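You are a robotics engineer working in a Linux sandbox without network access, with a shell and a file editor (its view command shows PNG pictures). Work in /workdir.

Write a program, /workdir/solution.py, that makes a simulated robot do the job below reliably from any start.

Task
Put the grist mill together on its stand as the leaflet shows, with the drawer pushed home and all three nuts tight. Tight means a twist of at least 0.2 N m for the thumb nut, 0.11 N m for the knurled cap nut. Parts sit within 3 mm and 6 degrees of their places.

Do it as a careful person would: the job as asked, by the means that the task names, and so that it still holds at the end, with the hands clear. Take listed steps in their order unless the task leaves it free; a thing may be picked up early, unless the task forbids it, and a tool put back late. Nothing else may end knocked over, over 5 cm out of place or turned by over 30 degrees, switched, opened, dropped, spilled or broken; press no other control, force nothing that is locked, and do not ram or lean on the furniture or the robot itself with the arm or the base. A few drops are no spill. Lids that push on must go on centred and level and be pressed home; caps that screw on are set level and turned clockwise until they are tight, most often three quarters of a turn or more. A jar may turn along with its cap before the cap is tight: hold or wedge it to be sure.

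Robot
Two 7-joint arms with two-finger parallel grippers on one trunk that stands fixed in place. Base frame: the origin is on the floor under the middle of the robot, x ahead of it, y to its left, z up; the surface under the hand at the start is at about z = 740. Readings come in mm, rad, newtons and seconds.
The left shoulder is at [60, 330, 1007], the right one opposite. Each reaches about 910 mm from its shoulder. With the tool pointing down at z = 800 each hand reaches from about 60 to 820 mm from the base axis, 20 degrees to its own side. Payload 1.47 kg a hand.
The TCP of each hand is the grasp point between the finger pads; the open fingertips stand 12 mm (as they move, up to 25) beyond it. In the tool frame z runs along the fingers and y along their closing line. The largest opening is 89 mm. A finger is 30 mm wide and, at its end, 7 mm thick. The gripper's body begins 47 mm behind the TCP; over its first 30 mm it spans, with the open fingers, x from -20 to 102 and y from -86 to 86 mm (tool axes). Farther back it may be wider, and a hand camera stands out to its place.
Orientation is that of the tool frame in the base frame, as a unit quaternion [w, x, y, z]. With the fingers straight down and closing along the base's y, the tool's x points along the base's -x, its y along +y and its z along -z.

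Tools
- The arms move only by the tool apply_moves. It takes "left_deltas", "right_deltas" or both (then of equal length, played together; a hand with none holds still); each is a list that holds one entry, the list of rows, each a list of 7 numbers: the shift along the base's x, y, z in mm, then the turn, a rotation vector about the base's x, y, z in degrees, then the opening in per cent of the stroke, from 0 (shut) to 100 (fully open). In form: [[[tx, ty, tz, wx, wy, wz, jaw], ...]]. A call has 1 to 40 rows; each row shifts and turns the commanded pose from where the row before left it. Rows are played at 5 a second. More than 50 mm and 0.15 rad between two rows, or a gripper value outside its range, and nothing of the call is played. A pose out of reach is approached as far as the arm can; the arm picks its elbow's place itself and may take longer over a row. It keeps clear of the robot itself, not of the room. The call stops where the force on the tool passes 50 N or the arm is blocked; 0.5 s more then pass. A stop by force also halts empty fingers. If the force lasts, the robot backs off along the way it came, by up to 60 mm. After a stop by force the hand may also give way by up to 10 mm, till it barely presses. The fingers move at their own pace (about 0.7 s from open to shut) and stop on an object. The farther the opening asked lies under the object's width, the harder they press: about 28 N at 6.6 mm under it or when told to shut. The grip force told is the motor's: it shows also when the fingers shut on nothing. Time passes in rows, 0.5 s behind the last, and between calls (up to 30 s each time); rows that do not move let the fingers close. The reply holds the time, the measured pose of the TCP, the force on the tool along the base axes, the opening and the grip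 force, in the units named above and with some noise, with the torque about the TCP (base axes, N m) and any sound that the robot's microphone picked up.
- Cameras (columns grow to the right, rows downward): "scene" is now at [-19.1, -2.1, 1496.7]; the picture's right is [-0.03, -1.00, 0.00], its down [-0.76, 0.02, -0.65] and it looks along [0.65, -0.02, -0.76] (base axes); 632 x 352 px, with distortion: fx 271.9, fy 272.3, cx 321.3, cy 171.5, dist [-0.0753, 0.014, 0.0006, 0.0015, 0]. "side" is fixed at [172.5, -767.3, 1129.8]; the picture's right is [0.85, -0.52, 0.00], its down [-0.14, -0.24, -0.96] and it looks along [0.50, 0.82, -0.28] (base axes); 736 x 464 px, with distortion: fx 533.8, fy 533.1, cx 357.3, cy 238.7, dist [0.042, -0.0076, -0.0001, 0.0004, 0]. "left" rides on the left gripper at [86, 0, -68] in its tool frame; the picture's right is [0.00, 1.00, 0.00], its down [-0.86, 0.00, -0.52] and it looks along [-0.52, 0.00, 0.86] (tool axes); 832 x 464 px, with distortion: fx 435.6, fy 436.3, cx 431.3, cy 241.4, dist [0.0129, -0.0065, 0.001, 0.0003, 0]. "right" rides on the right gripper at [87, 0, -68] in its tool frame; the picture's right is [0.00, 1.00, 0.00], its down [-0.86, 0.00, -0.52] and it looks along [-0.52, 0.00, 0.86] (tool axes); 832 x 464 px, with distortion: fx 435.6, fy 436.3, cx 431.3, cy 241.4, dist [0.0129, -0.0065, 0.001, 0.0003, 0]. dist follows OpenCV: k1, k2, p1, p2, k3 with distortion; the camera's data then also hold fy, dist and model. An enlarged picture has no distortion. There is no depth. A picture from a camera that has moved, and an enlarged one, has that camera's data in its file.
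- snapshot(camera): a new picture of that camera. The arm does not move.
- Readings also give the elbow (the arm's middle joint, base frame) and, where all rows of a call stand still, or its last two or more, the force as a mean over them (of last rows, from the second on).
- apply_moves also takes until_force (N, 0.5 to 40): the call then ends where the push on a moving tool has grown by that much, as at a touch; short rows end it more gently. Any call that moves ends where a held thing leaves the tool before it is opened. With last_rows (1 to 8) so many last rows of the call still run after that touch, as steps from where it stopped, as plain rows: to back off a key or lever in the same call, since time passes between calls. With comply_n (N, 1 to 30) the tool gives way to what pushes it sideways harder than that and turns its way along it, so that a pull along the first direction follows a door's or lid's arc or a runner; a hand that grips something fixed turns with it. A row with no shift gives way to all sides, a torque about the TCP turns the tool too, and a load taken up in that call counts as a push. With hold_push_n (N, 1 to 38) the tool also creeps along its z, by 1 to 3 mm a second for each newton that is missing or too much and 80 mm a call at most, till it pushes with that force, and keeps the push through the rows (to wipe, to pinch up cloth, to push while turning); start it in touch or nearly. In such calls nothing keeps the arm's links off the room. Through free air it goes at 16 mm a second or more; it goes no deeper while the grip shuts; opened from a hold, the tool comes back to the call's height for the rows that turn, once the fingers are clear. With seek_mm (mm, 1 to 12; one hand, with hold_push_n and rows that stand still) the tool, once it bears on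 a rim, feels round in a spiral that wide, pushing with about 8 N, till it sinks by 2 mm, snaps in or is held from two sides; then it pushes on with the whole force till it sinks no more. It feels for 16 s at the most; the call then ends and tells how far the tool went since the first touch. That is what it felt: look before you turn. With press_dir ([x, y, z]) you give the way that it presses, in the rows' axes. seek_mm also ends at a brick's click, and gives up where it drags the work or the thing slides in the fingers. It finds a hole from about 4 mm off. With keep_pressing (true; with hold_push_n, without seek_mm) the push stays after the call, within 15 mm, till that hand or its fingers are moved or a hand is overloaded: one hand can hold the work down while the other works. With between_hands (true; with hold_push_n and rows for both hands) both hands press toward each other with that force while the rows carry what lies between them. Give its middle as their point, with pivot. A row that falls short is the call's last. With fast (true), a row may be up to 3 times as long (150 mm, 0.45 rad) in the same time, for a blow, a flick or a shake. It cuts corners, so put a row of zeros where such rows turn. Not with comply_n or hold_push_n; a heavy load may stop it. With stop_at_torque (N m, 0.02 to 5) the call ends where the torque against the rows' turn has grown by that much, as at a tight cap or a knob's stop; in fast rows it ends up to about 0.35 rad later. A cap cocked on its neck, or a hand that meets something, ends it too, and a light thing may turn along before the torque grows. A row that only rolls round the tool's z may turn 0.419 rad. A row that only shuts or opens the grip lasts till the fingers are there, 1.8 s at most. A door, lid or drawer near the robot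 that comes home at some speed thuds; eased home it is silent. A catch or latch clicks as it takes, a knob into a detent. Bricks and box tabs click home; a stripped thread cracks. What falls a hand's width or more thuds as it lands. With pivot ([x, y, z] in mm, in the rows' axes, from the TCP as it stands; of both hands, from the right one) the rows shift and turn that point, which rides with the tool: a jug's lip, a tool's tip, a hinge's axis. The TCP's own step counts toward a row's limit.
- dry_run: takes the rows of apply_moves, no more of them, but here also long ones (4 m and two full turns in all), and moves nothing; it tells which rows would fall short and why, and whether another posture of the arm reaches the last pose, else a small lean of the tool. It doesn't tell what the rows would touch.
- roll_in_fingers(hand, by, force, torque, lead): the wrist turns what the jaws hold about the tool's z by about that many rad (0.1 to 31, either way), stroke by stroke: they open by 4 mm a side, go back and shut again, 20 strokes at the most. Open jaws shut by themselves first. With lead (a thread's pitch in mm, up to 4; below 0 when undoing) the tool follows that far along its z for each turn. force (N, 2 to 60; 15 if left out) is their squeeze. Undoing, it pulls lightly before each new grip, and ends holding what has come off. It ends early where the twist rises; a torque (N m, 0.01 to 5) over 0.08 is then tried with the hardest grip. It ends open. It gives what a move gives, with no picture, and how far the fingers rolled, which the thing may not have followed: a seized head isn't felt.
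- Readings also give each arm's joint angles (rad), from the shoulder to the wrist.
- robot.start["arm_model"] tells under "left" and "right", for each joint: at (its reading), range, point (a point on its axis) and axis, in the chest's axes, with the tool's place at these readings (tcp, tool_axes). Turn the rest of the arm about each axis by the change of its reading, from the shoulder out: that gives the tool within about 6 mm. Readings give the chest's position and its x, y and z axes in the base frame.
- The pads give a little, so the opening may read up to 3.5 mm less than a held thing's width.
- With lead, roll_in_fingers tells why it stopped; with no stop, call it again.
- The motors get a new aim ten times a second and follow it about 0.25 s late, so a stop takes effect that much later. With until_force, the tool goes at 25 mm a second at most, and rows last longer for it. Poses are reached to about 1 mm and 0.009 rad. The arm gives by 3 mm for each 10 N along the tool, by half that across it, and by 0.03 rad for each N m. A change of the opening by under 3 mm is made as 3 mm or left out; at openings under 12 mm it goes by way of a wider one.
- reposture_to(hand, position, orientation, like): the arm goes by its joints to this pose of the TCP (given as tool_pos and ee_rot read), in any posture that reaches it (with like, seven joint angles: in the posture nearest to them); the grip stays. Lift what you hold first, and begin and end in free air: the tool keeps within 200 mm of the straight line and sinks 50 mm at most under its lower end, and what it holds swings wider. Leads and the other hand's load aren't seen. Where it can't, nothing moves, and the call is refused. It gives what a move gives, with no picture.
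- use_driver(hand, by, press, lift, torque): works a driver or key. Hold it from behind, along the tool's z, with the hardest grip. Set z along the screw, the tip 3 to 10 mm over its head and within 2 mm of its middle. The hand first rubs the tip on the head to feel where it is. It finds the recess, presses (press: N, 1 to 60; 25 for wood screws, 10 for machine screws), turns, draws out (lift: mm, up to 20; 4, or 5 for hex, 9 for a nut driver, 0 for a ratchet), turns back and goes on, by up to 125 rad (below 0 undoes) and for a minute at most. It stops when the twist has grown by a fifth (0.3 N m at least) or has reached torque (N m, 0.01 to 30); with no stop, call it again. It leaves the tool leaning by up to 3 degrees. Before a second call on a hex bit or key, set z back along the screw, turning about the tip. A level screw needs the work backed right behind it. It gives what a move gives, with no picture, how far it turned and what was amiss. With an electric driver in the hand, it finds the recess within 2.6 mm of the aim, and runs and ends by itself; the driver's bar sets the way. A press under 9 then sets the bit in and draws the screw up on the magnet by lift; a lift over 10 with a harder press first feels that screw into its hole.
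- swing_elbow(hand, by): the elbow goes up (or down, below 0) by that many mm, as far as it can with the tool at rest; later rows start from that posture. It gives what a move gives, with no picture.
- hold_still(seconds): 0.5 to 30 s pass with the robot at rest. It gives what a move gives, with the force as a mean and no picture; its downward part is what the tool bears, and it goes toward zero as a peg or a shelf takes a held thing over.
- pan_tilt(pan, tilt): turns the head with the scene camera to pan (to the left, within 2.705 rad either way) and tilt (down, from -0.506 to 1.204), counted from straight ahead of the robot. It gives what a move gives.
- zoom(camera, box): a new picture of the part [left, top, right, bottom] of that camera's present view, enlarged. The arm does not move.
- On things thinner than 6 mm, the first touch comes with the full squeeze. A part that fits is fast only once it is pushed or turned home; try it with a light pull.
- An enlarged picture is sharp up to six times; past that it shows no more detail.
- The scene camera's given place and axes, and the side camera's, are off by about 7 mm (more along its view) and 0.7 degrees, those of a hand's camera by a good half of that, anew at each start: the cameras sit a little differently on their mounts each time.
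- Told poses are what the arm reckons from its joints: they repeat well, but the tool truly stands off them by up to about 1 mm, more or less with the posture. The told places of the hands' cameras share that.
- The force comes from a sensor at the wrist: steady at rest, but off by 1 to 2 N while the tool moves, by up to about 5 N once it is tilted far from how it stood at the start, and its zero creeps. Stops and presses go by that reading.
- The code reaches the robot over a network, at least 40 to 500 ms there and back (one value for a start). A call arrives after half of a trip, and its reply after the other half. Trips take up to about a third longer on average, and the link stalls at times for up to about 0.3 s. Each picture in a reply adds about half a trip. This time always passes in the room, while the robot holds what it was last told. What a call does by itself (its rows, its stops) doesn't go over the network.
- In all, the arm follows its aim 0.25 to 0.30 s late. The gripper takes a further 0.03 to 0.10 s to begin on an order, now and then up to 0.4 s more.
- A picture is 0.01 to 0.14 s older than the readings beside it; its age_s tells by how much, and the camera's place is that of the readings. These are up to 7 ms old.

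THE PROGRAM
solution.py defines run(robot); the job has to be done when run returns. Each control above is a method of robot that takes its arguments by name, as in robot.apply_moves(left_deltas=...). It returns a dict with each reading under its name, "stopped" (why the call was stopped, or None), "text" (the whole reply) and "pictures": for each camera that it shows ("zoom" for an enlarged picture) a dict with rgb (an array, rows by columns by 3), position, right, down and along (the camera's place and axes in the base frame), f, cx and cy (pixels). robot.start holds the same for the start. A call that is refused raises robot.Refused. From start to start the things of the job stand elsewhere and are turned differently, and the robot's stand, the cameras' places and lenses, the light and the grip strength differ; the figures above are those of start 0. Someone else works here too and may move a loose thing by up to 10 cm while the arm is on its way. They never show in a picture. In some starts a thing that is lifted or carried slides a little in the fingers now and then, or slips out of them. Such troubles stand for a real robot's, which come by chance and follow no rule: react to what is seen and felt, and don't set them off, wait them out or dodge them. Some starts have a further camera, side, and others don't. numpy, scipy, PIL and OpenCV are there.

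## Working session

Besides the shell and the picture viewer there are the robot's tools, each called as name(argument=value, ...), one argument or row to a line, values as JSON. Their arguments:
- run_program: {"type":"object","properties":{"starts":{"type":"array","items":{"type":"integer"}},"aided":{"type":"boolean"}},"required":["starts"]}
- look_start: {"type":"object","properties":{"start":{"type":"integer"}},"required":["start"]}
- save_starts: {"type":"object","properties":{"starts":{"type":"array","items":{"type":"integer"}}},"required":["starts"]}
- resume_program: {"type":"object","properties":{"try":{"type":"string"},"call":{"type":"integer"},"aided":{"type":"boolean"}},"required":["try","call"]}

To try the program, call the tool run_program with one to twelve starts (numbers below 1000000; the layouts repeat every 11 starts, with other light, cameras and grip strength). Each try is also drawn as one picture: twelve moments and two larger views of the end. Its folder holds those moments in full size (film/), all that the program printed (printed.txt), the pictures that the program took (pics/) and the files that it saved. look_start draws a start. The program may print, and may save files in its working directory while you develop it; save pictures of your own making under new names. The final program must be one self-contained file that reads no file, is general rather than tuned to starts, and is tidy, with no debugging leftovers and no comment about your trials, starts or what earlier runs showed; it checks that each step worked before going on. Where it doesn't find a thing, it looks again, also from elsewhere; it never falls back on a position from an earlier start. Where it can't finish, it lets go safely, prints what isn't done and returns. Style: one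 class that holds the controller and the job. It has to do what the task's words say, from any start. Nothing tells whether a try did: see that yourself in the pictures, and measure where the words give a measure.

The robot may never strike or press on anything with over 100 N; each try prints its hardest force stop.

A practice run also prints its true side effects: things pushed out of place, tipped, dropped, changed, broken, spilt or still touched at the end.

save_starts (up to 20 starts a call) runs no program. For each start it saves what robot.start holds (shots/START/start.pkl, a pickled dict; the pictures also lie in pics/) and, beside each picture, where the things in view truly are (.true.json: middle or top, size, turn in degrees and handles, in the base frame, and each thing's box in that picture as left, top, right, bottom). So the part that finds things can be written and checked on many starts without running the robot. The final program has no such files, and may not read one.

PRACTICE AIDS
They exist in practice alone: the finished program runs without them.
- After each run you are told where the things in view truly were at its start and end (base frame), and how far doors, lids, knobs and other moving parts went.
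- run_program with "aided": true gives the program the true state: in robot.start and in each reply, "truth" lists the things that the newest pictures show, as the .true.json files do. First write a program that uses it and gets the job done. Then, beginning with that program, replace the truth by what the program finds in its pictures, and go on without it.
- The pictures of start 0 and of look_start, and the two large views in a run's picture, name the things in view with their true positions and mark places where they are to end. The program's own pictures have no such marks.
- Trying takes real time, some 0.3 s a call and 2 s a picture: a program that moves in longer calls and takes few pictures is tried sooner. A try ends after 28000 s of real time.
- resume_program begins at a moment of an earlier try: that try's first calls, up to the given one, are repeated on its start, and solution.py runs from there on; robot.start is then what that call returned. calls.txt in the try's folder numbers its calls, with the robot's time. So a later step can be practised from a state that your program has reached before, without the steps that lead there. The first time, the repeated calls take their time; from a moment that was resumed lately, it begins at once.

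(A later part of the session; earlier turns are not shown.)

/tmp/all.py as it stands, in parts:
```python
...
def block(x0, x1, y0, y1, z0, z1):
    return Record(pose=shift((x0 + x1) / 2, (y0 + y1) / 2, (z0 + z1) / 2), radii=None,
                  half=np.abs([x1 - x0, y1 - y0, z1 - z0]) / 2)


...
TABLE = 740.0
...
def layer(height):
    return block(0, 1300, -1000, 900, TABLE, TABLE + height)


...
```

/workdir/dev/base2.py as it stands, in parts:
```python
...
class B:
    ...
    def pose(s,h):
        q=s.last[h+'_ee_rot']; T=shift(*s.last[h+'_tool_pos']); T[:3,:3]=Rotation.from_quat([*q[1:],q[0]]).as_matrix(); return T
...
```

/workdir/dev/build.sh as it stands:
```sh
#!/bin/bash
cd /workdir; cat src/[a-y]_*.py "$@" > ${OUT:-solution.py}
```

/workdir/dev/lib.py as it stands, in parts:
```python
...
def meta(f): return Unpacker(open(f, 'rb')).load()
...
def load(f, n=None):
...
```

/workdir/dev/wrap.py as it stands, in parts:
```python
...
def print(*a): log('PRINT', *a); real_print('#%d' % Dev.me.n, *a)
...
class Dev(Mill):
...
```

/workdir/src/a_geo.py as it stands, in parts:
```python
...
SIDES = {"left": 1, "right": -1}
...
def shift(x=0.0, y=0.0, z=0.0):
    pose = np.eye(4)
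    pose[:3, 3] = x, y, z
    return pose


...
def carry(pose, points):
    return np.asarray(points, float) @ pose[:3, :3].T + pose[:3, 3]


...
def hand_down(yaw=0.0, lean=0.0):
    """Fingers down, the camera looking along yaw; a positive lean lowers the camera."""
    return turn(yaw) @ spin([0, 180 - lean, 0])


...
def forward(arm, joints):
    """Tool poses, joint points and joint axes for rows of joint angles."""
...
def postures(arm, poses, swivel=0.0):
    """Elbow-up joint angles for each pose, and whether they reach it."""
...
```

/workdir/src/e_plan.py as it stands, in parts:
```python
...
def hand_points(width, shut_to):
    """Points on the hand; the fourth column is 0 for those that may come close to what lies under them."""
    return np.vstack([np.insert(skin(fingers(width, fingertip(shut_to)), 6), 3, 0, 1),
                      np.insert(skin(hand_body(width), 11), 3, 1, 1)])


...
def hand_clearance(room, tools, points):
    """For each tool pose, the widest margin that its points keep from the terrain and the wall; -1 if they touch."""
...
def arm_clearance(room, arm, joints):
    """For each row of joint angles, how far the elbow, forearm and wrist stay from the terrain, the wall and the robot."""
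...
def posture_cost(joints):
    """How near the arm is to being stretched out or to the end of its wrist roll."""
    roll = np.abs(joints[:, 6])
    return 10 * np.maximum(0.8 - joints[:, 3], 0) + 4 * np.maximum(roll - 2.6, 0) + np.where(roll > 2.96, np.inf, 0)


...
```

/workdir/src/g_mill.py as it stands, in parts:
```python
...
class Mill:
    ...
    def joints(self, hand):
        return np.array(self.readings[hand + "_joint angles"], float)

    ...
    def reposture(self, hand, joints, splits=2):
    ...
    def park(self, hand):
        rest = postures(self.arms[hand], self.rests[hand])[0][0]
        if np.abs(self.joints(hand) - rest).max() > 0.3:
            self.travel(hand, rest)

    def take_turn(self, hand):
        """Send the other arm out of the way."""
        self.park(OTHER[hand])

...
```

```bash
cd /workdir; for r in 019_start35 019_start37 019_start41; do echo "#### $r"; grep -n -B3 -A2 -E 'REFUSED|no clear way' runs/$r/log.txt | grep -v 'look' | cut -c1-170 | head -48; done
```

```text
#### 019_start35
75-#98 t157 repos l  -> [470.1   7.3 833. ] w55.2 F[-0.4, 0.4, -1.5] j7 1.64 
76-#99 t159 apply l[  3.4 -25.6   0.    0.    0.    0. ]  -> [473.  -18.5 833.9] w87.2 F[-0.3, 0.6, -0.4] j7 1.60 
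77-#101 t162 apply l[0. 0. 0. 0. 0. 0.]  -> [473.1 -18.  833.8] w87.2 F[-0.4, 0.6, -0.3] j7 1.60 
78:TROUBLE2 there is no clear way for the arm
79-#102 t164 apply l[0. 0. 0. 0. 0. 0.]  -> [473.1 -18.  833.8] w16.8 F[-0.3, 0.5, -0.4] j7 1.60 
80-#103 t165 repos l  -> [409.6  33.2 984. ] w16.8 F[-0.5, 0.5, -0.7] j7 1.31 
--
138-#172 t266 repos r  -> [ 416.5 -277.2  845.1] w12.0 F[0.7, -0.6, -1.8] j7 -1.88 
139-#173 t267 apply r[-18.   4.   0.   0.   0.   0.]  -> [ 397.7 -273.1  845.5] w42.0 F[0.8, -0.6, -0.4] j7 -1.89 
140-#175 t271 apply r[0. 0. 0. 0. 0. 0.]  -> [ 397.8 -273.   845.4] w88.8 F[1.0, -0.5, -0.8] j7 -1.89 
141:TROUBLE2 there is no clear way for the arm
142-#176 t272 apply r[0. 0. 0. 0. 0. 0.]  -> [ 397.8 -273.   845.4] w42.0 F[1.0, -0.5, -0.6] j7 -1.89 
143-#177 t274 repos r  -> [ 397.4 -272.9  895.3] w42.0 F[0.7, -0.5, -0.3] j7 -1.64 
--
209-DROP cone free [ 509. -331.  844.] {'name': 'cone burr', 'centre': [498.0, -313.0, 751.0], 'size': [38.0, 38.0, 22.0], 'yaw': -142.0, 'tilt': 0, 'foot_top_z': [740.0,
210-#256 t396 repos r  -> [ 299.7 -360.3 1100.3] w88.8 F[0.6, -0.3, -0.3] j7 -0.17 
211:REFUSED reposture_to it found no way there; nothing moved
212-#257 t400 repos l  -> [ 434.7  177.2 1057.4] w88.8 F[0.2, 0.4, 0.1] j7 1.01 
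213:REFUSED reposture_to it found no way there; nothing moved
214-#258 t401 repos l  -> [ 417.8  -19.2 1012.3] w88.8 F[0.2, 0.3, 0.1] j7 1.62 
215:REFUSED reposture_to it found no way there; nothing moved
216-TROUBLE2 the arm can't go there (it found no way there; nothing moved)
217-#259 t405 repos l  -> [ 300.6  359.5 1100.1] w88.8 F[0.1, 0.2, 0.2] j7 -0.18 
--
225-#269 t420 apply r[ 0.  0. 60.  0.  0.  0.] until_f=12 -> [ 747.3 -274.5  894.7] w15.6 F[0.3, -0.1, -0.4] j7 -1.29 
226-== fetched sleeve right lean 0 cost 0.0
227:REFUSED reposture_to it found no way there; nothing moved
228-#270 t423 repos r  -> [ 607.  -198.9  884.8] w15.6 F[0.2, -0.2, -0.8] j7 0.72 
229-#271 t426 repos r  -> [ 490.9 -171.6  966.6] w15.6 F[0.4, 0.2, 0.0] j7 2.72 
--
255-#303 t468 apply r[ 0.  0. 60.  0.  0.  0.] until_f=12 -> [ 842.  -356.8  838.6] w22.0 F[0.5, -0.3, -0.9] j7 0.41 
256-== fetched bush right lean -20 cost 1.7
257-#304 t469 repos r  -> [ 724.8 -353.3  989.6] w22.0 F[0.5, -0.5, -0.1] j7 0.41 
258:REFUSED reposture_to it found no way there; nothing moved
259-#305 t472 repos r  -> [ 601.6 -246.7  836.7] w22.0 F[0.4, -0.6, -0.2] j7 -1.05 
260-#306 t475 repos r  -> [ 485.8 -157.7  852.9] w22.0 F[0.2, -0.3, -0.1] j7 -2.52 
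#### 019_start37
76-#98 t159 repos l  -> [ 431.6  122.7 1068. ] w88.7 F[-0.4, 1.0, 0.9] j7 0.60 
78-DROP housing free [469. 122. 877.] {'name': 'burr housing', 'centre': [469.0, 121.0, 758.0], 'size': [160.0, 66.0, 36.0], 'yaw': 69.0, 'tilt': 0, 'foot_top_z': [740.0,
79:REFUSED reposture_to it found no way there; nothing moved
80-#101 t162 repos l  -> [ 351.1   87.7 1021.1] w88.7 F[-0.7, 1.1, 1.5] j7 0.83 
81:REFUSED reposture_to it found no way there; nothing moved
82-#102 t163 repos l  -> [330.   96.6 995.8] w88.7 F[-1.2, 1.1, 2.1] j7 0.96 
83:REFUSED reposture_to it found no way there; nothing moved
84-TROUBLE2 the arm can't go there (it found no way there; nothing moved)
85-#103 t164 apply l[0. 0. 0. 0. 0. 0.]  -> [330.1  96.8 995.8] w69.8 F[-0.9, 1.3, 1.3] j7 0.96 
--
92-#112 t179 apply l[ 0.  0. 60.  0.  0.  0.] until_f=12 -> [338.6  70.7 823.5] w56.1 F[-0.1, 0.5, -1.1] j7 -2.42 
93-== fetched sieve left lean 0 cost 0.0
94-#113 t181 repos l  -> [339.1  71.  873.6] w56.1 F[0.1, 0.4, -0.7] j7 -2.43 
95:REFUSED reposture_to it found no way there; nothing moved
96-#114 t184 repos l  -> [383.1  57.4 849.2] w56.1 F[-1.4, -0.3, -1.9] j7 0.02 
97-#115 t189 repos l  -> [425.9  20.4 874. ] w56.1 F[-2.8, 0.9, -1.8] j7 2.47 
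--
139-#168 t263 apply l[ 0.  0. 60.  0.  0.  0.] until_f=12 -> [579.9 297.7 825.8] w13.9 F[-0.4, 0.3, -1.2] j7 1.12 
140-== fetched crank left lean 0 cost 0.8
141-#169 t264 repos l  -> [502.  303.5 975.5] w13.9 F[-0.3, 0.3, -1.3] j7 1.13 
142:REFUSED reposture_to it found no way there; nothing moved
143-#170 t268 repos l  -> [443.  226.5 878.3] w13.9 F[0.9, 0.8, -2.2] j7 -0.82 
144-#171 t271 repos l  -> [431.8 157.1 848.6] w13.9 F[1.2, 1.3, -2.3] j7 -2.78 
--
148-#175 t280 repos l  -> [ 387.7  152.2 1027.5] w88.7 F[-0.7, 0.9, 0.7] j7 0.55 
150-DROP crank turn [426. 152. 844.] {'name': 'mill crank', 'centre': [339.0, 70.0, 752.0], 'size': [92.0, 23.0, 38.0], 'yaw': 77.0, 'tilt': 79, 'foot_top_z': [735.0, 770
151:TROUBLE2 there is no clear way for the arm
152-#178 t284 repos l  -> [ 299.8  360.1 1100.2] w88.7 F[-0.6, 0.7, 0.4] j7 -0.18 
153-#179 t285 apply r[0. 0. 0. 0. 0. 0.]  -> [ 300.3 -359.9 1100. ] w35.6 F[-0.2, -0.3, 0.1] j7 -0.18 
--
163-#190 t304 repos r  -> [ 472.9 -151.2  850.4] w22.0 F[-0.3, -0.3, -0.2] j7 2.51 
164-#191 t305 apply r[12.1 13.5  0.   0.   0.   0. ]  -> [ 485.6 -138.3  850.2] w52.1 F[-0.3, -0.8, 0.1] j7 2.52 
165-#193 t309 apply r[0. 0. 0. 0. 0. 0.]  -> [ 485.5 -138.6  850.4] w88.7 F[-0.3, -0.6, 0.2] j7 2.52 
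166:TROUBLE2 there is no clear way for the arm
167:TROUBLE hopper there is no clear way for the arm
168-#194 t310 apply l[0. 0. 0. 0. 0. 0.]  -> [ 300.1  360.  1100.3] w88.7 F[-0.4, 0.6, 0.5] j7 -0.18 
169-#195 t311 apply r[0. 0. 0. 0. 0. 0.]  -> [ 485.5 -138.6  850.4] w88.7 F[-0.4, -0.6, 0.1] j7 2.52 
--
188-DROP spindle turn [502. -46. 836.] {'name': 'mill spindle', 'centre': [439.0, -48.0, 748.0], 'size': [20.0, 20.0, 136.0], 'yaw': -97.0, 'tilt': 92, 'foot_top_z': [731
189-#217 t345 repos r  -> [ 300.4 -359.7 1100.1] w88.3 F[-0.2, 0.1, 0.2] j7 -0.18 
190:TROUBLE2 there is no clear way for the arm
191-#218 t346 apply r[0. 0. 0. 0. 0. 0.]  -> [ 300.2 -359.9 1100.1] w40.9 F[-0.1, 0.1, -0.3] j7 -0.19 
192-#219 t350 repos r  -> [ 872.6 -455.1  831.5] w40.9 F[-0.1, 0.0, -0.4] j7 -0.03 
--
254-#291 t456 repos r  -> [ 308.2 -181.3 1067.8] w88.7 F[-0.3, -0.2, -0.1] j7 0.90 
256-DROP cone part [ 346. -181.  856.] {'name': 'cone burr', 'centre': [264.0, -257.0, 756.0], 'size': [38.0, 38.0, 22.0], 'yaw': 18.0, 'tilt': 117, 'foot_top_z': [732.0,
257:REFUSED reposture_to it found no way there; nothing moved
258-#294 t459 repos r  -> [ 131.2 -183.5  973.1] w88.7 F[-0.5, 0.0, 0.2] j7 1.80 
#### 019_start41
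74-#99 t190 apply r[ 0.  0. 60.  0.  0.  0.] until_f=12 -> [ 844.6 -293.6  828.1] w38.1 F[-0.1, 0.1, -1.2] j7 0.14 
75-== fetched cone right lean -20 cost 1.7
76-#100 t193 repos r  -> [ 609.1 -305.9 1065.8] w38.1 F[0.0, 0.1, -1.1] j7 0.13 
77:REFUSED reposture_to it found no way there; nothing moved
78-#101 t196 repos r  -> [ 560.4 -244.   900.2] w38.1 F[-0.2, -0.2, -1.5] j7 -1.21 
79-#102 t199 repos r  -> [ 554.6 -119.1  849.7] w38.1 F[1.2, -0.3, -1.9] j7 -2.57 
80-#103 t201 apply r[  1.3 -19.    0.    0.    0.    0. ]  -> [ 555.2 -137.6  850.2] w68.0 F[1.1, -0.2, -0.6] j7 -2.55 
81-#105 t206 apply r[0. 0. 0. 0. 0. 0.]  -> [ 555.2 -137.3  850.2] w88.9 F[1.0, -0.2, -0.4] j7 -2.55 
82:TROUBLE2 there is no clear way for the arm
83-#106 t207 apply r[0. 0. 0. 0. 0. 0.]  -> [ 555.2 -137.3  850.2] w26.0 F[0.9, -0.2, -0.4] j7 -2.55 
84-#107 t210 repos r  -> [ 480.8 -166.7  998.6] w26.0 F[1.2, -0.5, -0.4] j7 -2.82 
--
92-#117 t231 apply r[ 0.  0. 60.  0.  0.  0.] until_f=12 -> [ 697.  -367.   902.8] w12.1 F[-0.1, 0.3, -1.1] j7 2.07 
93-== fetched spindle right lean 0 cost 0.0
94:REFUSED reposture_to it found no way there; nothing moved
95-#118 t235 repos r  -> [ 564.5 -310.5  896.2] w12.1 F[0.7, 0.4, -1.0] j7 0.21 
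96-#119 t239 repos r  -> [ 459.9 -347.8  883.3] w12.1 F[1.5, -0.3, -1.1] j7 -1.65 
97-#120 t240 repos r  -> [ 460.  -348.6  833. ] w12.1 F[0.9, 0.0, -1.0] j7 -1.84 
98-#121 t242 apply r[23.9  2.3  0.   0.   0.   0. ]  -> [ 484.1 -345.4  832.5] w42.0 F[1.1, -0.2, 0.0] j7 -1.83 
99-#123 t246 apply r[0. 0. 0. 0. 0. 0.]  -> [ 484.  -345.6  832.6] w88.9 F[1.0, -0.2, 0.3] j7 -1.83 
100:TROUBLE2 there is no clear way for the arm
101:TROUBLE drawer there is no clear way for the arm
102-#124 t248 apply l[0. 0. 0. 0. 0. 0.]  -> [ 300.5  359.9 1100. ] w88.9 F[0.2, -0.3, -0.3] j7 -0.18 
103-#125 t249 apply r[0. 0. 0. 0. 0. 0.]  -> [ 484.  -345.6  832.6] w88.9 F[1.1, -0.4, 0.2] j7 -1.83 
--
116-#139 t279 repos r  -> [406.5   1.8 835.7] w27.9 F[1.4, -0.2, -2.1] j7 -2.32 
117-#140 t280 apply r[0.1 5.2 0.  0.  0.  0. ]  -> [406.6   7.8 836.7] w57.6 F[1.4, -0.1, 0.1] j7 -2.33 
118-#142 t284 apply r[0. 0. 0. 0. 0. 0.]  -> [406.7   7.4 836.6] w88.4 F[1.3, -0.2, 0.2] j7 -2.33 
119:TROUBLE2 there is no clear way for the arm
120-#143 t286 apply r[0. 0. 0. 0. 0. 0.]  -> [406.7   7.4 836.6] w40.7 F[1.5, 0.0, 0.2] j7 -2.33 
121:TROUBLE nut there is no clear way for the arm
122-#144 t288 apply l[0. 0. 0. 0. 0. 0.]  -> [ 300.3  360.  1100.2] w88.9 F[0.0, -0.4, -0.2] j7 -0.18 
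123-#145 t289 apply r[0. 0. 0. 0. 0. 0.]  -> [406.7   7.4 836.6] w48.8 F[1.3, -0.2, 0.3] j7 -2.33 
124-#146 t290 apply r[0. 0. 0. 0. 0. 0.] until_f=15 -> [406.7   7.4 836.6] w48.8 F[1.5, -0.2, 0.1] j7 -2.33 
125-#147 t292 apply r[0. 0. 0. 0. 0. 0.]  -> [406.7   7.4 836.6] w70.0 F[1.6, -0.4, 0.1] j7 -2.33 
126:TROUBLE sieve there is no clear way for the arm
127-#148 t293 apply l[0. 0. 0. 0. 0. 0.]  -> [ 300.3  360.  1100.2] w88.9 F[0.0, -0.3, -0.2] j7 -0.18 
128-#149 t295 apply r[0. 0. 0. 0. 0. 0.]  -> [406.7   7.4 836.6] w78.1 F[1.4, -0.3, 0.1] j7 -2.33 
129-#150 t296 apply r[0. 0. 0. 0. 0. 0.] until_f=15 -> [406.7   7.4 836.6] w78.1 F[1.4, -0.3, 0.3] j7 -2.33 
130:TROUBLE nut there is no clear way for the arm
131-#151 t297 apply l[0. 0. 0. 0. 0. 0.]  -> [ 300.3  360.  1100.2] w88.9 F[-0.1, -0.5, -0.2] j7 -0.18 
132-#152 t299 apply r[0. 0. 0. 0. 0. 0.]  -> [406.7   7.4 836.6] w86.0 F[1.5, -0.3, 0.1] j7 -2.33 
133-#153 t300 apply r[0. 0. 0. 0. 0. 0.] until_f=15 -> [406.7   7.4 836.6] w86.0 F[1.4, -0.3, 0.2] j7 -2.33 
134-#154 t302 apply r[0. 0. 0. 0. 0. 0.]  -> [406.7   7.4 836.6] w36.7 F[1.5, -0.3, 0.1] j7 -2.33 
135:TROUBLE crank there is no clear way for the arm
136-#155 t303 apply l[0. 0. 0. 0. 0. 0.]  -> [ 300.3  360.  1100.2] w88.9 F[0.1, -0.4, -0.2] j7 -0.18 
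137-#156 t304 apply r[0. 0. 0. 0. 0. 0.]  -> [406.7   7.4 836.6] w44.9 F[1.4, -0.2, 0.2] j7 -2.33 
138-#157 t305 apply r[0. 0. 0. 0. 0. 0.] until_f=15 -> [406.7   7.4 836.6] w44.9 F[1.5, -0.2, 0.2] j7 -2.33 
```

```bash
cd /workdir; ls runs/019_start37 | grep -v pkl; ls runs/019_start37/film; ls runs/018_start26 | grep -v pkl | grep -v state
```

```text
calls.txt
film
film.png
log.txt
pics
printed.txt
solution.py
state_0082.pk
00_0s.png
01_28s.png
02_55s.png
03_80s.png
04_104s.png
05_151s.png
06_190s.png
07_237s.png
08_296s.png
09_369s.png
10_457s.png
11_537s.png
calls.txt
film
film.png
log.txt
pics
printed.txt
solution.py
```

View /workdir/start0/pics/000_side.png

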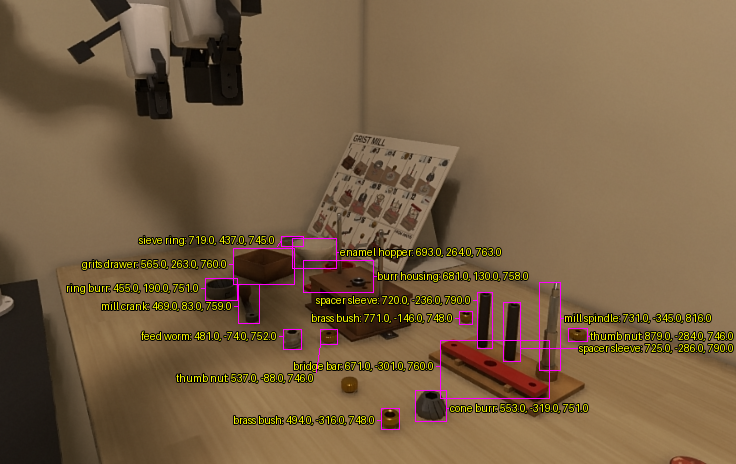

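View /workdir/runs/019_start37/film.png

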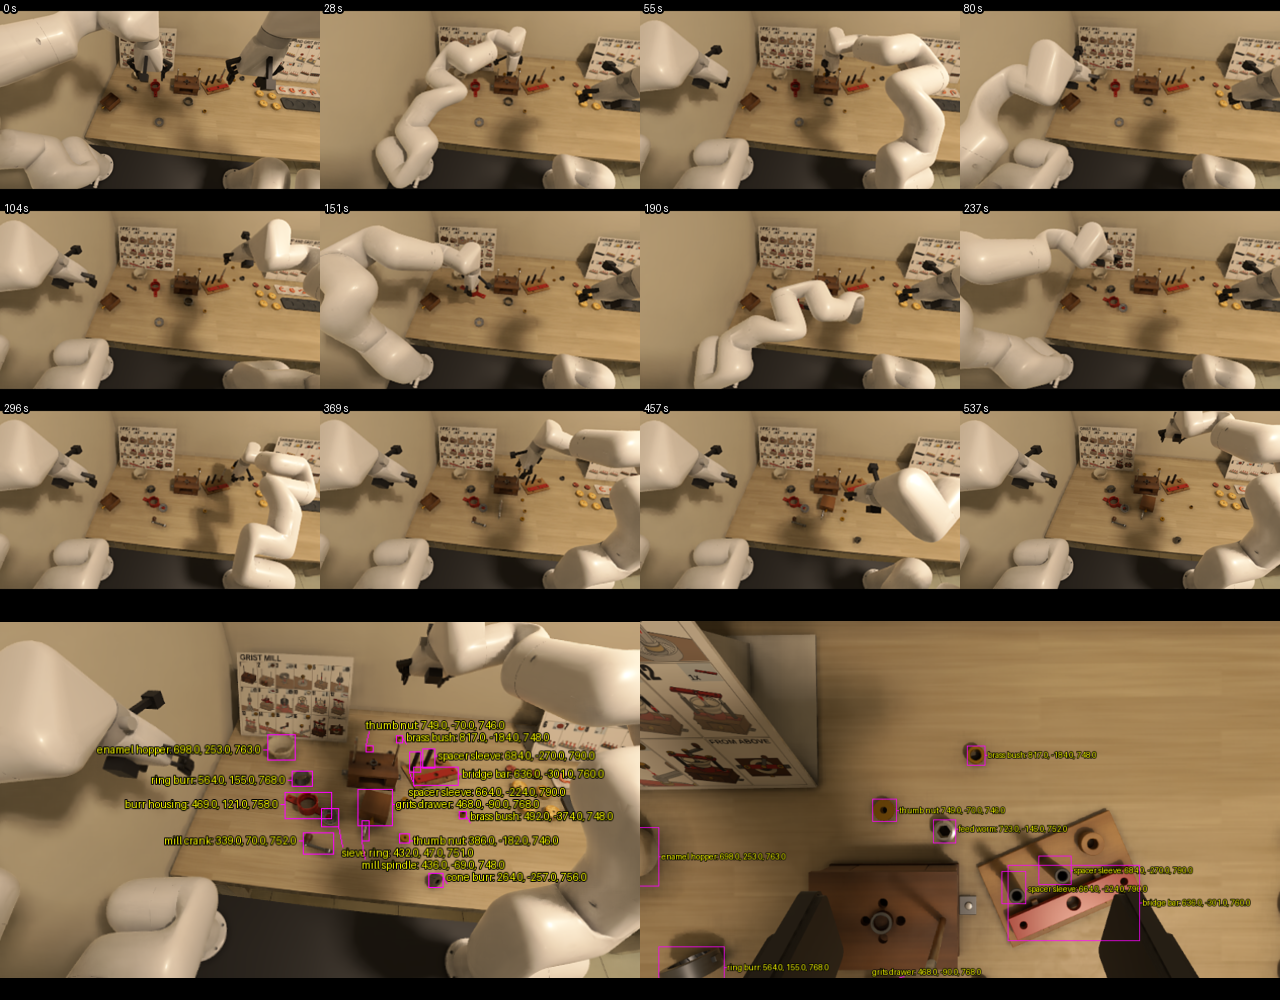

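```bash
cd /workdir; sed -n 98,106p runs/019_start37/calls.txt | cut -c1-400; grep -c . runs/019_start37/calls.txt; grep -i refus runs/019_start37/calls.txt | head -3 | cut -c1-400
```

```text
98 159.0 s reposture_to
99 160.1 s hold_still
100 160.2 s snapshot
101 161.7 s reposture_to
102 162.8 s reposture_to
103 164.0 s apply_moves
104 168.6 s reposture_to
105 169.7 s hold_still
106 169.8 s zoom
349
```

```bash
cd /workdir; cat > dev/exp9.py <<'EOF'


def run(robot):
    """Find the postures that the robot refuses, in free air."""
    m = Dev(robot); rng = np.random.default_rng(int(abs(robot.start['left_tool_pos'][0] * 1000)))
    m.fixtures = [block(520, 1300, -1000, 900, TABLE, TABLE + 200), layer(110)]
    data = []
    def go(hand, q):
        try: m.reposture(hand, q, 0); data.append((hand, q, m.joints(hand), True)); return True
        except Trouble as t: data.append((hand, q, m.joints(hand), False)); return False
    for hand, side in SIDES.items():
        m.take_turn(hand); m.park(hand); n = 0
        room = m.room([])
        while n < 45:
            p = [rng.uniform(130, 480), side * rng.uniform(-330, 420), rng.uniform(870, 1080)]
            tool = shift(*p) @ hand_down(rng.choice([180 + rng.normal(0, 25), rng.uniform(0, 360)]), rng.uniform(-65, 40))
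            q, ok = postures(m.arms[hand], tool, rng.choice([0, 0, 0, .5, -.5, 1, -1]))
            if not ok[0] or not np.isfinite(posture_cost(q)[0]): continue
            keep, m.arms[hand].keep_out = m.arms[hand].keep_out, []
            path = np.linspace(m.joints(hand), q[0], 30)
            clear = hand_clearance(room, forward(m.arms[hand], path)[0], hand_points(89, 89)).min() >= 7 and arm_clearance(room, m.arms[hand], path).min() > 10
            if not clear: continue
            n += 1; a = m.joints(hand); k = int(np.abs(q[0] - a).max() / 0.9) + 1
            for b in np.linspace(a, q[0], k + 1)[1:]:
                if not go(hand, b):
                    for _ in range(3):
                        mid = (m.joints(hand) + b) / 2
                        if not go(hand, mid): b = mid
                    break
    pickle.dump((data, m.arms, m.rests), open('refusals.pk', 'wb'))
EOF
dev/build.sh dev/wrap.py dev/exp9.py
```

```text
(no output)
```

run_program(
  starts=[0,1],
)

```text
start 0: the program ran to its end; ended at 539 s after 269 calls; force stops 1, the hardest at 50 N; side effects: pressed on wallx- with the arm or base; picture: runs/020_start0/film.png
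truly, at the start (base frame, mm): grits drawer middle [565.0, 263.0, 760.0], turned -160.0 degrees; sieve ring middle [719.0, 437.0, 745.0], turned 85.0 degrees; brass bush middle [494.0, -316.0, 748.0], turned -40.0 degrees; brass bush middle [771.0, -146.0, 748.0], turned 152.0 degrees; mill spindle middle [731.0, -345.0, 816.0], turned -84.0 degrees; cone burr middle [553.0, -319.0, 751.0], turned 148.0 degrees; feed worm middle [481.0, -74.0, 752.0], turned 128.0 degrees; burr housing middle [681.0, 130.0, 758.0], turned 6.0 degrees; ring burr middle [455.0, 190.0, 751.0], turned 8.0 degrees; enamel hopper middle [693.0, 264.0, 763.0], turned 86.0 degrees; spacer sleeve middle [720.0, -236.0, 790.0], turned -84.0 degrees; spacer sleeve middle [725.0, -286.0, 790.0], turned -84.0 degrees; bridge bar middle [671.0, -301.0, 760.0], turned -84.0 degrees; mill crank middle [469.0, 83.0, 759.0], turned 79.0 degrees; thumb nut middle [537.0, -88.0, 746.0], turned -12.0 degrees; thumb nut middle [879.0, -284.0, 746.0], turned 175.0 degrees
truly, at the end (base frame, mm): grits drawer middle [565.0, 263.0, 760.0], turned -160.0 degrees; sieve ring middle [719.0, 437.0, 745.0], turned 85.0 degrees; brass bush middle [494.0, -316.0, 748.0], turned -40.0 degrees; brass bush middle [771.0, -146.0, 748.0], turned 152.0 degrees; mill spindle middle [731.0, -345.0, 816.0], turned -84.0 degrees; cone burr middle [553.0, -319.0, 751.0], turned 148.0 degrees; feed worm middle [481.0, -74.0, 752.0], turned 128.0 degrees; burr housing middle [681.0, 130.0, 758.0], turned 6.0 degrees; ring burr middle [455.0, 190.0, 751.0], turned 8.0 degrees; enamel hopper middle [693.0, 264.0, 763.0], turned 86.0 degrees; spacer sleeve middle [720.0, -236.0, 790.0], turned -84.0 degrees; spacer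 sleeve middle [725.0, -286.0, 790.0], turned -84.0 degrees; bridge bar middle [671.0, -301.0, 760.0], turned -84.0 degrees; mill crank middle [469.0, 83.0, 759.0], turned 79.0 degrees; thumb nut middle [537.0, -88.0, 746.0], turned -12.0 degrees; thumb nut middle [879.0, -284.0, 746.0], turned 175.0 degrees

start 1: the program crashed; ended at 6 s after 2 calls; force stops 0; side effects: none; picture: runs/020_start1/film.png
truly, at the start (base frame, mm): grits drawer middle [578.0, 399.0, 760.0], turned 11.0 degrees; sieve ring middle [506.0, -73.0, 745.0], turned -124.0 degrees; brass bush middle [902.0, -203.0, 748.0], turned 162.0 degrees; brass bush middle [801.0, -286.0, 748.0], turned 149.0 degrees; mill spindle middle [676.0, -393.0, 816.0], turned -101.0 degrees; cone burr middle [518.0, -249.0, 751.0], turned 173.0 degrees; feed worm middle [453.0, -265.0, 752.0], turned -10.0 degrees; burr housing middle [658.0, 115.0, 758.0], turned 20.0 degrees; ring burr middle [542.0, 239.0, 751.0], turned 0.0 degrees; enamel hopper middle [718.0, 413.0, 763.0], turned 7.0 degrees; spacer sleeve middle [697.0, -286.0, 790.0], turned -101.0 degrees; spacer sleeve middle [688.0, -335.0, 790.0], turned -101.0 degrees; bridge bar middle [631.0, -334.0, 760.0], turned -101.0 degrees; mill crank middle [359.0, 235.0, 759.0], turned 49.0 degrees; thumb nut middle [505.0, 73.0, 746.0], turned -86.0 degrees; thumb nut middle [715.0, -34.0, 746.0], turned -31.0 degrees
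truly, at the end (base frame, mm): grits drawer middle [578.0, 399.0, 760.0], turned 11.0 degrees; sieve ring middle [506.0, -73.0, 745.0], turned -124.0 degrees; brass bush middle [902.0, -203.0, 748.0], turned 162.0 degrees; brass bush middle [801.0, -286.0, 748.0], turned 149.0 degrees; mill spindle middle [676.0, -393.0, 816.0], turned -101.0 degrees; cone burr middle [518.0, -249.0, 751.0], turned 173.0 degrees; feed worm middle [453.0, -265.0, 752.0], turned -10.0 degrees; burr housing middle [658.0, 115.0, 758.0], turned 20.0 degrees; ring burr middle [542.0, 239.0, 751.0], turned 0.0 degrees; enamel hopper middle [718.0, 413.0, 763.0], turned 7.0 degrees; spacer sleeve middle [697.0, -286.0, 790.0], turned -101.0 degrees; spacer sleeve middle [688.0, -335.0, 790.0], turned -101.0 degrees; bridge bar middle [631.0, -334.0, 760.0], turned -101.0 degrees; mill crank middle [359.0, 235.0, 759.0], turned 49.0 degrees; thumb nut middle [505.0, 73.0, 746.0], turned -86.0 degrees; thumb nut middle [715.0, -34.0, 746.0], turned -31.0 degrees
Traceback (most recent call last):
  File "solution.py", line 1696, in run
    m.take_turn(hand); m.park(hand); n = 0
                       ~~~~~~^^^^^^
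  File "solution.py", line 993, in park
    self.travel(hand, rest)
    ~~~~~~~~~~~^^^^^^^^^^^^
  File "solution.py", line 988, in travel
    self.reposture(hand, joints)
    ~~~~~~~~~~~~~~^^^^^^^^^^^^^^
  File "solution.py", line 984, in reposture
    raise Trouble(stopped)
<run_path>.Trouble: stopped (left hand): the arm was blocked; the commanded pose is now the measured one
```

```bash
cd /workdir; cat runs/020_start1/log.txt | cut -c1-300 | head -8; grep -n -E 'force on|blocked' runs/020_start0/log.txt | cut -c1-300; python3 - <<'EOF'
import sys; sys.path.insert(0,'dev')
from lib import *
for n in range(11):
    s=pickle.load(open(f'shots/{n}/start.pkl','rb'))
    try: st=pickle.load(open(f'dev/layout{n}.pk','rb'))[0][:3,3]
    except Exception: st=None
    print(n, st, s['left_tool_pos'], s['left_joint angles'], s['left_elbow'], s['chest position'])
s=pickle.load(open(f'shots/1/start.pkl','rb'))
class F: start=s
m=Mill(F())
for h in SIDES:
    q=postures(m.arms[h], m.rests[h])[0]; print(h,q, forward(m.arms[h],q)[1][0].round())
EOF
```

```text
#1 t4 repos r  -> [ 299.8 -360.5 1100.3] w88.9 F[0.5, -0.8, -0.1] j7 -0.18 
#2 t6 repos l  -> [ 360.5  199.8 1102.8] w88.9 F[0.5, -0.5, 0.0] j7 -2.00 stopped (left hand): the arm was blocked; the commanded pose is now the measured one
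     TEXT ['the left forearm leant on something, up to 39 N']
10:#9 t23 repos l  -> [294.  245.9 953.3] w89.0 F[-0.5, -0.2, 0.2] j7 -0.47 stopped (left hand): the arm was blocked (forearm on something outside); the commanded pose is now the measured one
18:#13 t30 repos l  -> [308.7 289.7 945.1] w89.0 F[0.1, 0.8, 0.3] j7 -1.09 stopped (left hand): the arm was blocked; the commanded pose is now the measured one
20:#14 t33 repos l  -> [324.  288.7 953.7] w89.0 F[-0.1, 0.2, -0.1] j7 -0.83 stopped (left hand): the arm was blocked (forearm on something outside); the commanded pose is now the measured one
57:#30 t67 repos l  -> [ 393.8  358.5 1086.8] w89.0 F[-0.5, -0.3, 0.2] j7 -0.43 stopped (left hand): the force on the tool passed its limit at 50 N (the readings are from after the stop); the commanded pose is now the measured one
59:#31 t68 repos l  -> [ 386.4  357.8 1087.2] w89.0 F[0.0, -0.3, 0.1] j7 -0.46 stopped (left hand): the arm was blocked (forearm on something outside); the commanded pose is now the measured one
61:#32 t70 repos l  -> [ 382.8  357.3 1087.3] w89.0 F[0.0, 0.1, 0.0] j7 -0.47 stopped (left hand): the arm was blocked; the commanded pose is now the measured one
63:#33 t71 repos l  -> [ 377.1  357.8 1087.8] w89.0 F[0.0, -0.2, 0.0] j7 -0.48 stopped (left hand): the arm was blocked; the commanded pose is now the measured one
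176:#88 t192 repos l  -> [374.6 357.  918.9] w89.0 F[0.0, 0.2, 0.3] j7 -0.94 stopped (left hand): the arm was blocked (forearm on something outside); the commanded pose is now the measured one
178:#89 t194 repos l  -> [360.  365.6 908.1] w89.0 F[0.1, 0.2, 0.1] j7 -1.07 stopped (left hand): the arm was blocked; the commanded pose is now the measured one
182:#91 t197 repos l  -> [356.8 368.5 906.3] w89.0 F[0.2, -0.1, 0.3] j7 -1.05 stopped (left hand): the arm was blocked (forearm on something outside); the commanded pose is now the measured one
198:#99 t216 repos l  -> [236.8 397.3 952.7] w89.0 F[0.2, 0.4, 0.0] j7 -1.24 stopped (left hand): the arm was blocked; the commanded pose is now the measured one
200:#100 t218 repos l  -> [212.5 408.1 942.6] w89.0 F[0.5, 0.4, 0.0] j7 -1.46 stopped (left hand): the arm was blocked (forearm on something outside); the commanded pose is now the measured one
206:#103 t222 repos l  -> [213.2 409.  943.2] w89.0 F[-0.2, 0.0, 0.1] j7 -1.45 stopped (left hand): the arm was blocked; the commanded pose is now the measured one
208:#104 t224 repos l  -> [220.8 411.8 952.5] w89.0 F[0.4, 0.3, 0.1] j7 -1.35 stopped (left hand): the arm was blocked; the commanded pose is now the measured one
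210:#105 t225 repos l  -> [221.  411.4 952.7] w89.0 F[0.1, 0.2, 0.2] j7 -1.34 stopped (left hand): the arm was blocked (forearm on something outside); the commanded pose is now the measured one
212:#106 t227 repos l  -> [229.6 415.1 961.7] w89.0 F[-0.1, 0.3, 0.0] j7 -1.27 stopped (left hand): the arm was blocked; the commanded pose is now the measured one
214:#107 t229 repos l  -> [297.7 378.5 937.1] w89.0 F[0.0, -0.2, 0.1] j7 -1.31 stopped (left hand): the arm was blocked; the commanded pose is now the measured one
0 [628.28 -29.47 798.  ] [359.2, 157.0, 1087.2] [0.986, -0.485, -0.349, 2.124, -0.162, 1.477, -2.452] [24.0, 418.0, 1288.9] [0.1, 0.2, 1007.0]
1 [628.04 -30.81 798.  ] [361.5, 150.5, 1095.8] [1.101, -0.48, -0.426, 2.08, -0.192, 1.504, -2.409] [36.9, 423.0, 1289.1] [0.1, -0.0, 1006.8]
2 [627.79 -29.9  798.  ] [378.4, 101.4, 1098.0] [0.681, -0.288, -0.049, 1.963, -0.014, 1.466, -2.506] [36.0, 353.0, 1303.1] [0.0, -0.0, 1007.1]
3 [678.93  20.08 798.  ] [368.9, 131.1, 1077.9] [0.942, -0.398, -0.297, 2.094, -0.115, 1.429, -2.457] [33.2, 393.0, 1297.1] [0.0, -0.1, 1007.0]
4 [628.09 -80.43 798.  ] [382.7, 83.3, 1152.6] [0.707, -0.204, -0.047, 1.723, -0.009, 1.623, -2.48] [55.9, 337.1, 1305.0] [0.1, 0.1, 1006.9]
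5 [678.17  20.32 798.  ] [367.6, 133.5, 1134.6] [1.101, -0.394, -0.403, 1.909, -0.15, 1.597, -2.421] [48.1, 399.9, 1296.3] [-0.0, -0.2, 1007.2]
6 [628.15 -30.14 798.  ] [380.9, 93.5, 1112.0] [0.67, -0.26, -0.03, 1.897, -0.009, 1.504, -2.499] [41.8, 347.1, 1303.9] [-0.0, 0.1, 1007.1]
7 [627.99 -30.22 798.  ] [349.8, 176.2, 1115.4] [0.909, -0.52, -0.297, 2.073, -0.148, 1.571, -2.494] [9.9, 419.9, 1285.8] [0.1, -0.1, 1007.0]
8 [628.27 -30.36 798.  ] [374.6, 113.5, 1093.0] [0.909, -0.337, -0.25, 2.007, -0.082, 1.461, -2.461] [40.1, 375.9, 1300.1] [-0.0, 0.1, 1007.1]
9 None [388.5, 251.4, 1080.6] [0.902, -0.56, -0.49, 2.157, -0.253, 1.491, -2.644] [7.0, 436.9, 1280.0] [-0.0, 0.2, 1007.1]
10 [628.39 -80.11 798.  ] [366.5, 138.1, 1158.5] [0.723, -0.347, -0.124, 1.834, -0.042, 1.653, -2.539] [26.0, 369.0, 1299.9] [0.1, 0.1, 1007.0]
left [[-0.18 -1.12 -0.    2.55  0.06  1.37 -0.18]] [[  60.  330. 1007.]
 [  60.  330. 1007.]
 [-200.  282. 1134.]
 [-177.  287. 1181.]
 [ 146.  346. 1306.]
 [ 146.  346. 1306.]
 [ 249.  360. 1241.]]
right [[-0.18 -1.12 -0.    2.55  0.06  1.37 -0.18]] [[  60. -330. 1007.]
 [  60. -330. 1007.]
 [-200. -282. 1134.]
 [-177. -287. 1181.]
 [ 145. -346. 1306.]
 [ 145. -346. 1306.]
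 [ 249. -360. 1241.]]
```

View /workdir/runs/020_start1/film.png

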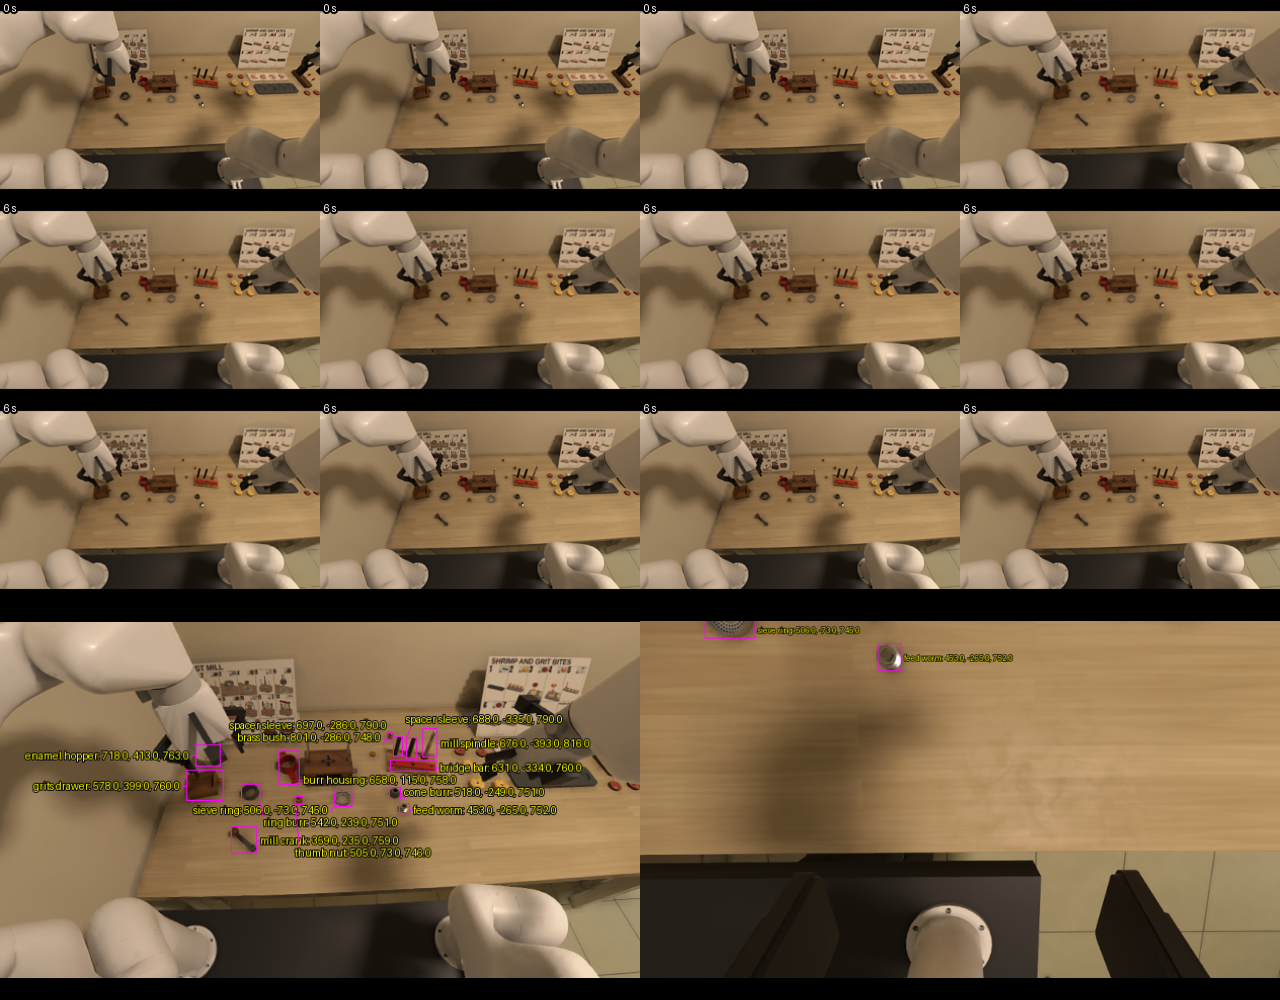

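```bash
cd /workdir; cat > /tmp/ref.py <<'EOF'
import sys; sys.path.insert(0,'/workdir/dev')
from lib import *
data,arms,rests=pickle.load(open('/workdir/runs/020_start0/refusals.pk','rb'))
last=None
for i,(h,q,now,ok) in enumerate(data):
    if not ok and (i+1==len(data) or np.abs(q-now).max()<0.13):
        T,P,A=forward(arms[h],q); T=T[0];P=P[0]
        print(h[0],'q',q.round(2),'tcp',T[:3,3].round(),'z',T[:3,2].round(1),'cam',carry(T,[100,0,-80]).round(),'elb',P[3].round(),'wr',P[5].round(), 'd %.2f'%np.abs(q-now).max())
print(len(data), sum(d[3] for d in data))
EOF
python3 /tmp/ref.py
```

```text
l q [ 0.66 -0.8  -0.06  2.8  -0.61  1.22 -0.77] tcp [324. 283. 953.] z [ 0.3  0.4 -0.9] cam [302. 160. 979.] elb [ -76.  440. 1248.] wr [ 201.  237. 1176.] d 0.08
l q [ 2.06  0.54 -0.86  1.57  0.4   1.    0.3 ] tcp [ 191. -289.  969.] z [ 0.1 -0.2 -1. ] cam [ 248. -345. 1069.] elb [  11.  153. 1241.] wr [ 131. -173. 1192.] d 0.09
l q [ 0.02 -0.46 -0.45  2.15  0.35  1.63 -0.52] tcp [ 367.  379. 1093.] z [ 0.  -0.6 -0.8] cam [ 466.  412. 1167.] elb [ -27.  355. 1291.] wr [ 295.  492. 1314.] d 0.06
l q [ 0.26 -0.82 -0.7   2.88 -0.12  0.77 -1.04] tcp [357. 370. 907.] z [ 0.3 -0.3 -0.9] cam [ 397.  331. 1022.] elb [-112.  412. 1236.] wr [ 217.  432. 1115.] d 0.02
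l q [-0.2  -1.16 -0.58  2.84 -0.16  1.47 -1.48] tcp [212. 411. 944.] z [ 0.1 -0.4 -0.9] cam [ 251.  360. 1055.] elb [-192.  308. 1164.] wr [ 119.  471. 1178.] d 0.02
l q [-0.12 -1.02 -0.51  2.74 -0.12  1.48 -1.27] tcp [229. 416. 962.] z [ 0.  -0.3 -0.9] cam [ 290.  366. 1063.] elb [-166.  328. 1200.] wr [ 156.  468. 1204.] d 0.00
l q [ 0.42 -0.83 -0.47  2.72 -0.4   1.29 -1.31] tcp [304. 372. 937.] z [-0.1  0.  -1. ] cam [ 311.  269. 1012.] elb [ -99.  428. 1239.] wr [ 245.  378. 1188.] d 0.04
l q [ 1.59  0.24 -0.02  1.91 -0.67  1.3   1.86] tcp [ 198. -143.  936.] z [ 0.6  0.2 -0.8] cam [ 230. -165. 1058.] elb [  59.  208. 1279.] wr [  62. -120. 1154.] d 0.09
r q [ 1.94  0.46 -0.55  1.81 -0.69  1.19  1.96] tcp [278. 169. 929.] z [ 0.7 -0.2 -0.6] cam [ 283.  179. 1056.] elb [  25. -162. 1250.] wr [  99.  153. 1114.] d 0.09
r q [ 0.8   0.59  0.69  1.26 -0.52  1.48  1.27] tcp [ 282.  236. 1001.] z [ 0.1 -0.1 -1. ] cam [ 368.  263. 1093.] elb [ 173. -166. 1229.] wr [ 239.  178. 1249.] d 0.08
266 228
```

```bash
cd /workdir; cat > dev/drops.py <<'EOF'
import sys; sys.path.insert(0,'/workdir/dev')
from lib import *
def close_sets(pattern='019_*'):
    out=[]
    for d in sorted(glob.glob('/workdir/runs/'+pattern)):
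        cur=None
        for f in sorted(glob.glob(d+'/[0-9]*.pkl')):
            m=meta(f)
            if m['tag'].startswith('close'):
                if not cur or cur['tag']!=m['tag']: cur=dict(tag=m['tag'],files=[],truth=[],meta=m); out.append(cur)
                cur['files'].append(f); cur['truth']+=m['truth']
            else: cur=None
    for s in out:
        s['name']=s['tag'].split()[1]; p=s['meta']['loose'][-1].pose[:3,3]+[0,0,20]; s['point']=p
        n=s['name']; ts=[t for t in s['truth'] if n in t['name'] and ('burr' in t['name'] or n!='ring')]
        s['t']=min(ts,key=lambda t:np.linalg.norm(p-t['centre']),default=None)
        if s['t'] and np.linalg.norm(p-s['t']['centre'])>30: s['t']=None
    return out
if __name__=='__main__':
    for i,s in enumerate(close_sets()):
        print(i,s['files'][0][18:-4],s['name'],len(s['files']),s['t'] and (s['t']['centre'],s['t']['tilt']))
EOF
python3 dev/drops.py
```

```text
0 start35/0124 drawer 3 ([468.0, 163.0, 760.0], 0)
1 start35/0153 worm 3 ([887.0, -414.0, 752.0], 0)
2 start35/0196 bar 3 ([580.0, -352.0, 744.0], 0)
3 start35/0231 housing 3 ([622.0, 106.0, 774.0], 90)
4 start35/0281 sleeve 3 ([523.0, -180.0, 748.0], 90)
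5 start35/0315 bush 3 ([473.0, -147.0, 751.0], 90)
6 start36/0152 worm 3 ([713.0, 27.0, 812.0], 90)
7 start36/0179 ring 3 ([467.0, 197.0, 751.0], 0)
8 start36/0204 crank 3 ([434.0, 88.0, 748.0], 159)
9 start36/0258 bush 3 ([624.0, -260.0, 748.0], 180)
10 start36/0306 spindle 3 ([647.0, -26.0, 866.0], 0)
11 start37/0125 sieve 3 ([435.0, 58.0, 752.0], 15)
12 start37/0152 ring 3 ([564.0, 155.0, 768.0], 90)
13 start37/0238 nut 3 ([386.0, -182.0, 746.0], 0)
14 start37/0266 drawer 3 ([468.0, -90.0, 768.0], 172)
15 start38/0103 cone 3 ([595.0, 44.0, 754.0], 9)
16 start38/0174 bush 3 ([517.0, 178.0, 750.0], 67)
17 start38/0204 ring 3 ([510.0, 185.0, 751.0], 0)
18 start38/0233 cap 3 None
19 start38/0259 bush 3 ([593.0, -102.0, 748.0], 180)
20 start38/0286 nut 3 ([464.0, -185.0, 746.0], 180)
21 start38/0317 worm 3 ([699.0, -15.0, 812.0], 90)
22 start39/0104 cap 3 None
23 start39/0157 drawer 3 ([638.0, 131.0, 762.0], 178)
24 start39/0188 crank 3 ([820.0, -22.0, 752.0], 105)
25 start39/0216 bush 3 ([801.0, -19.0, 754.0], 105)
26 start40/0108 drawer 3 ([383.0, -8.0, 760.0], 0)
27 start40/0134 sieve 3 ([682.0, 210.0, 781.0], 0)
28 start40/0164 spindle 3 ([431.0, -289.0, 748.0], 92)
29 start40/0214 worm 2 ([493.0, -434.0, 754.0], 90)
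30 start40/0242 sleeve 3 ([513.0, -217.0, 748.0], 90)
31 start40/0291 nut 3 ([410.0, -260.0, 754.0], 180)
32 start42/0167 hopper 3 ([436.0, 132.0, 763.0], 0)
33 start42/0212 bar 3 ([723.0, 4.0, 744.0], 0)
34 start42/0258 crank 3 ([577.0, 381.0, 752.0], 79)
35 start42/0285 ring 3 ([627.0, 321.0, 751.0], 0)
36 start43/0120 cone 3 ([651.0, 128.0, 751.0], 0)
37 start43/0149 ring 3 ([513.0, 161.0, 751.0], 180)
38 start44/0142 cone 3 ([533.0, -122.0, 751.0], 0)
39 start44/0171 bush 3 ([588.0, -276.0, 750.0], 67)
40 start44/0198 ring 3 ([694.0, 261.0, 764.0], 19)
41 start44/0226 housing 3 ([450.0, -61.0, 764.0], 11)
42 start44/0284 sleeve 3 ([630.0, -175.0, 782.0], 0)
```

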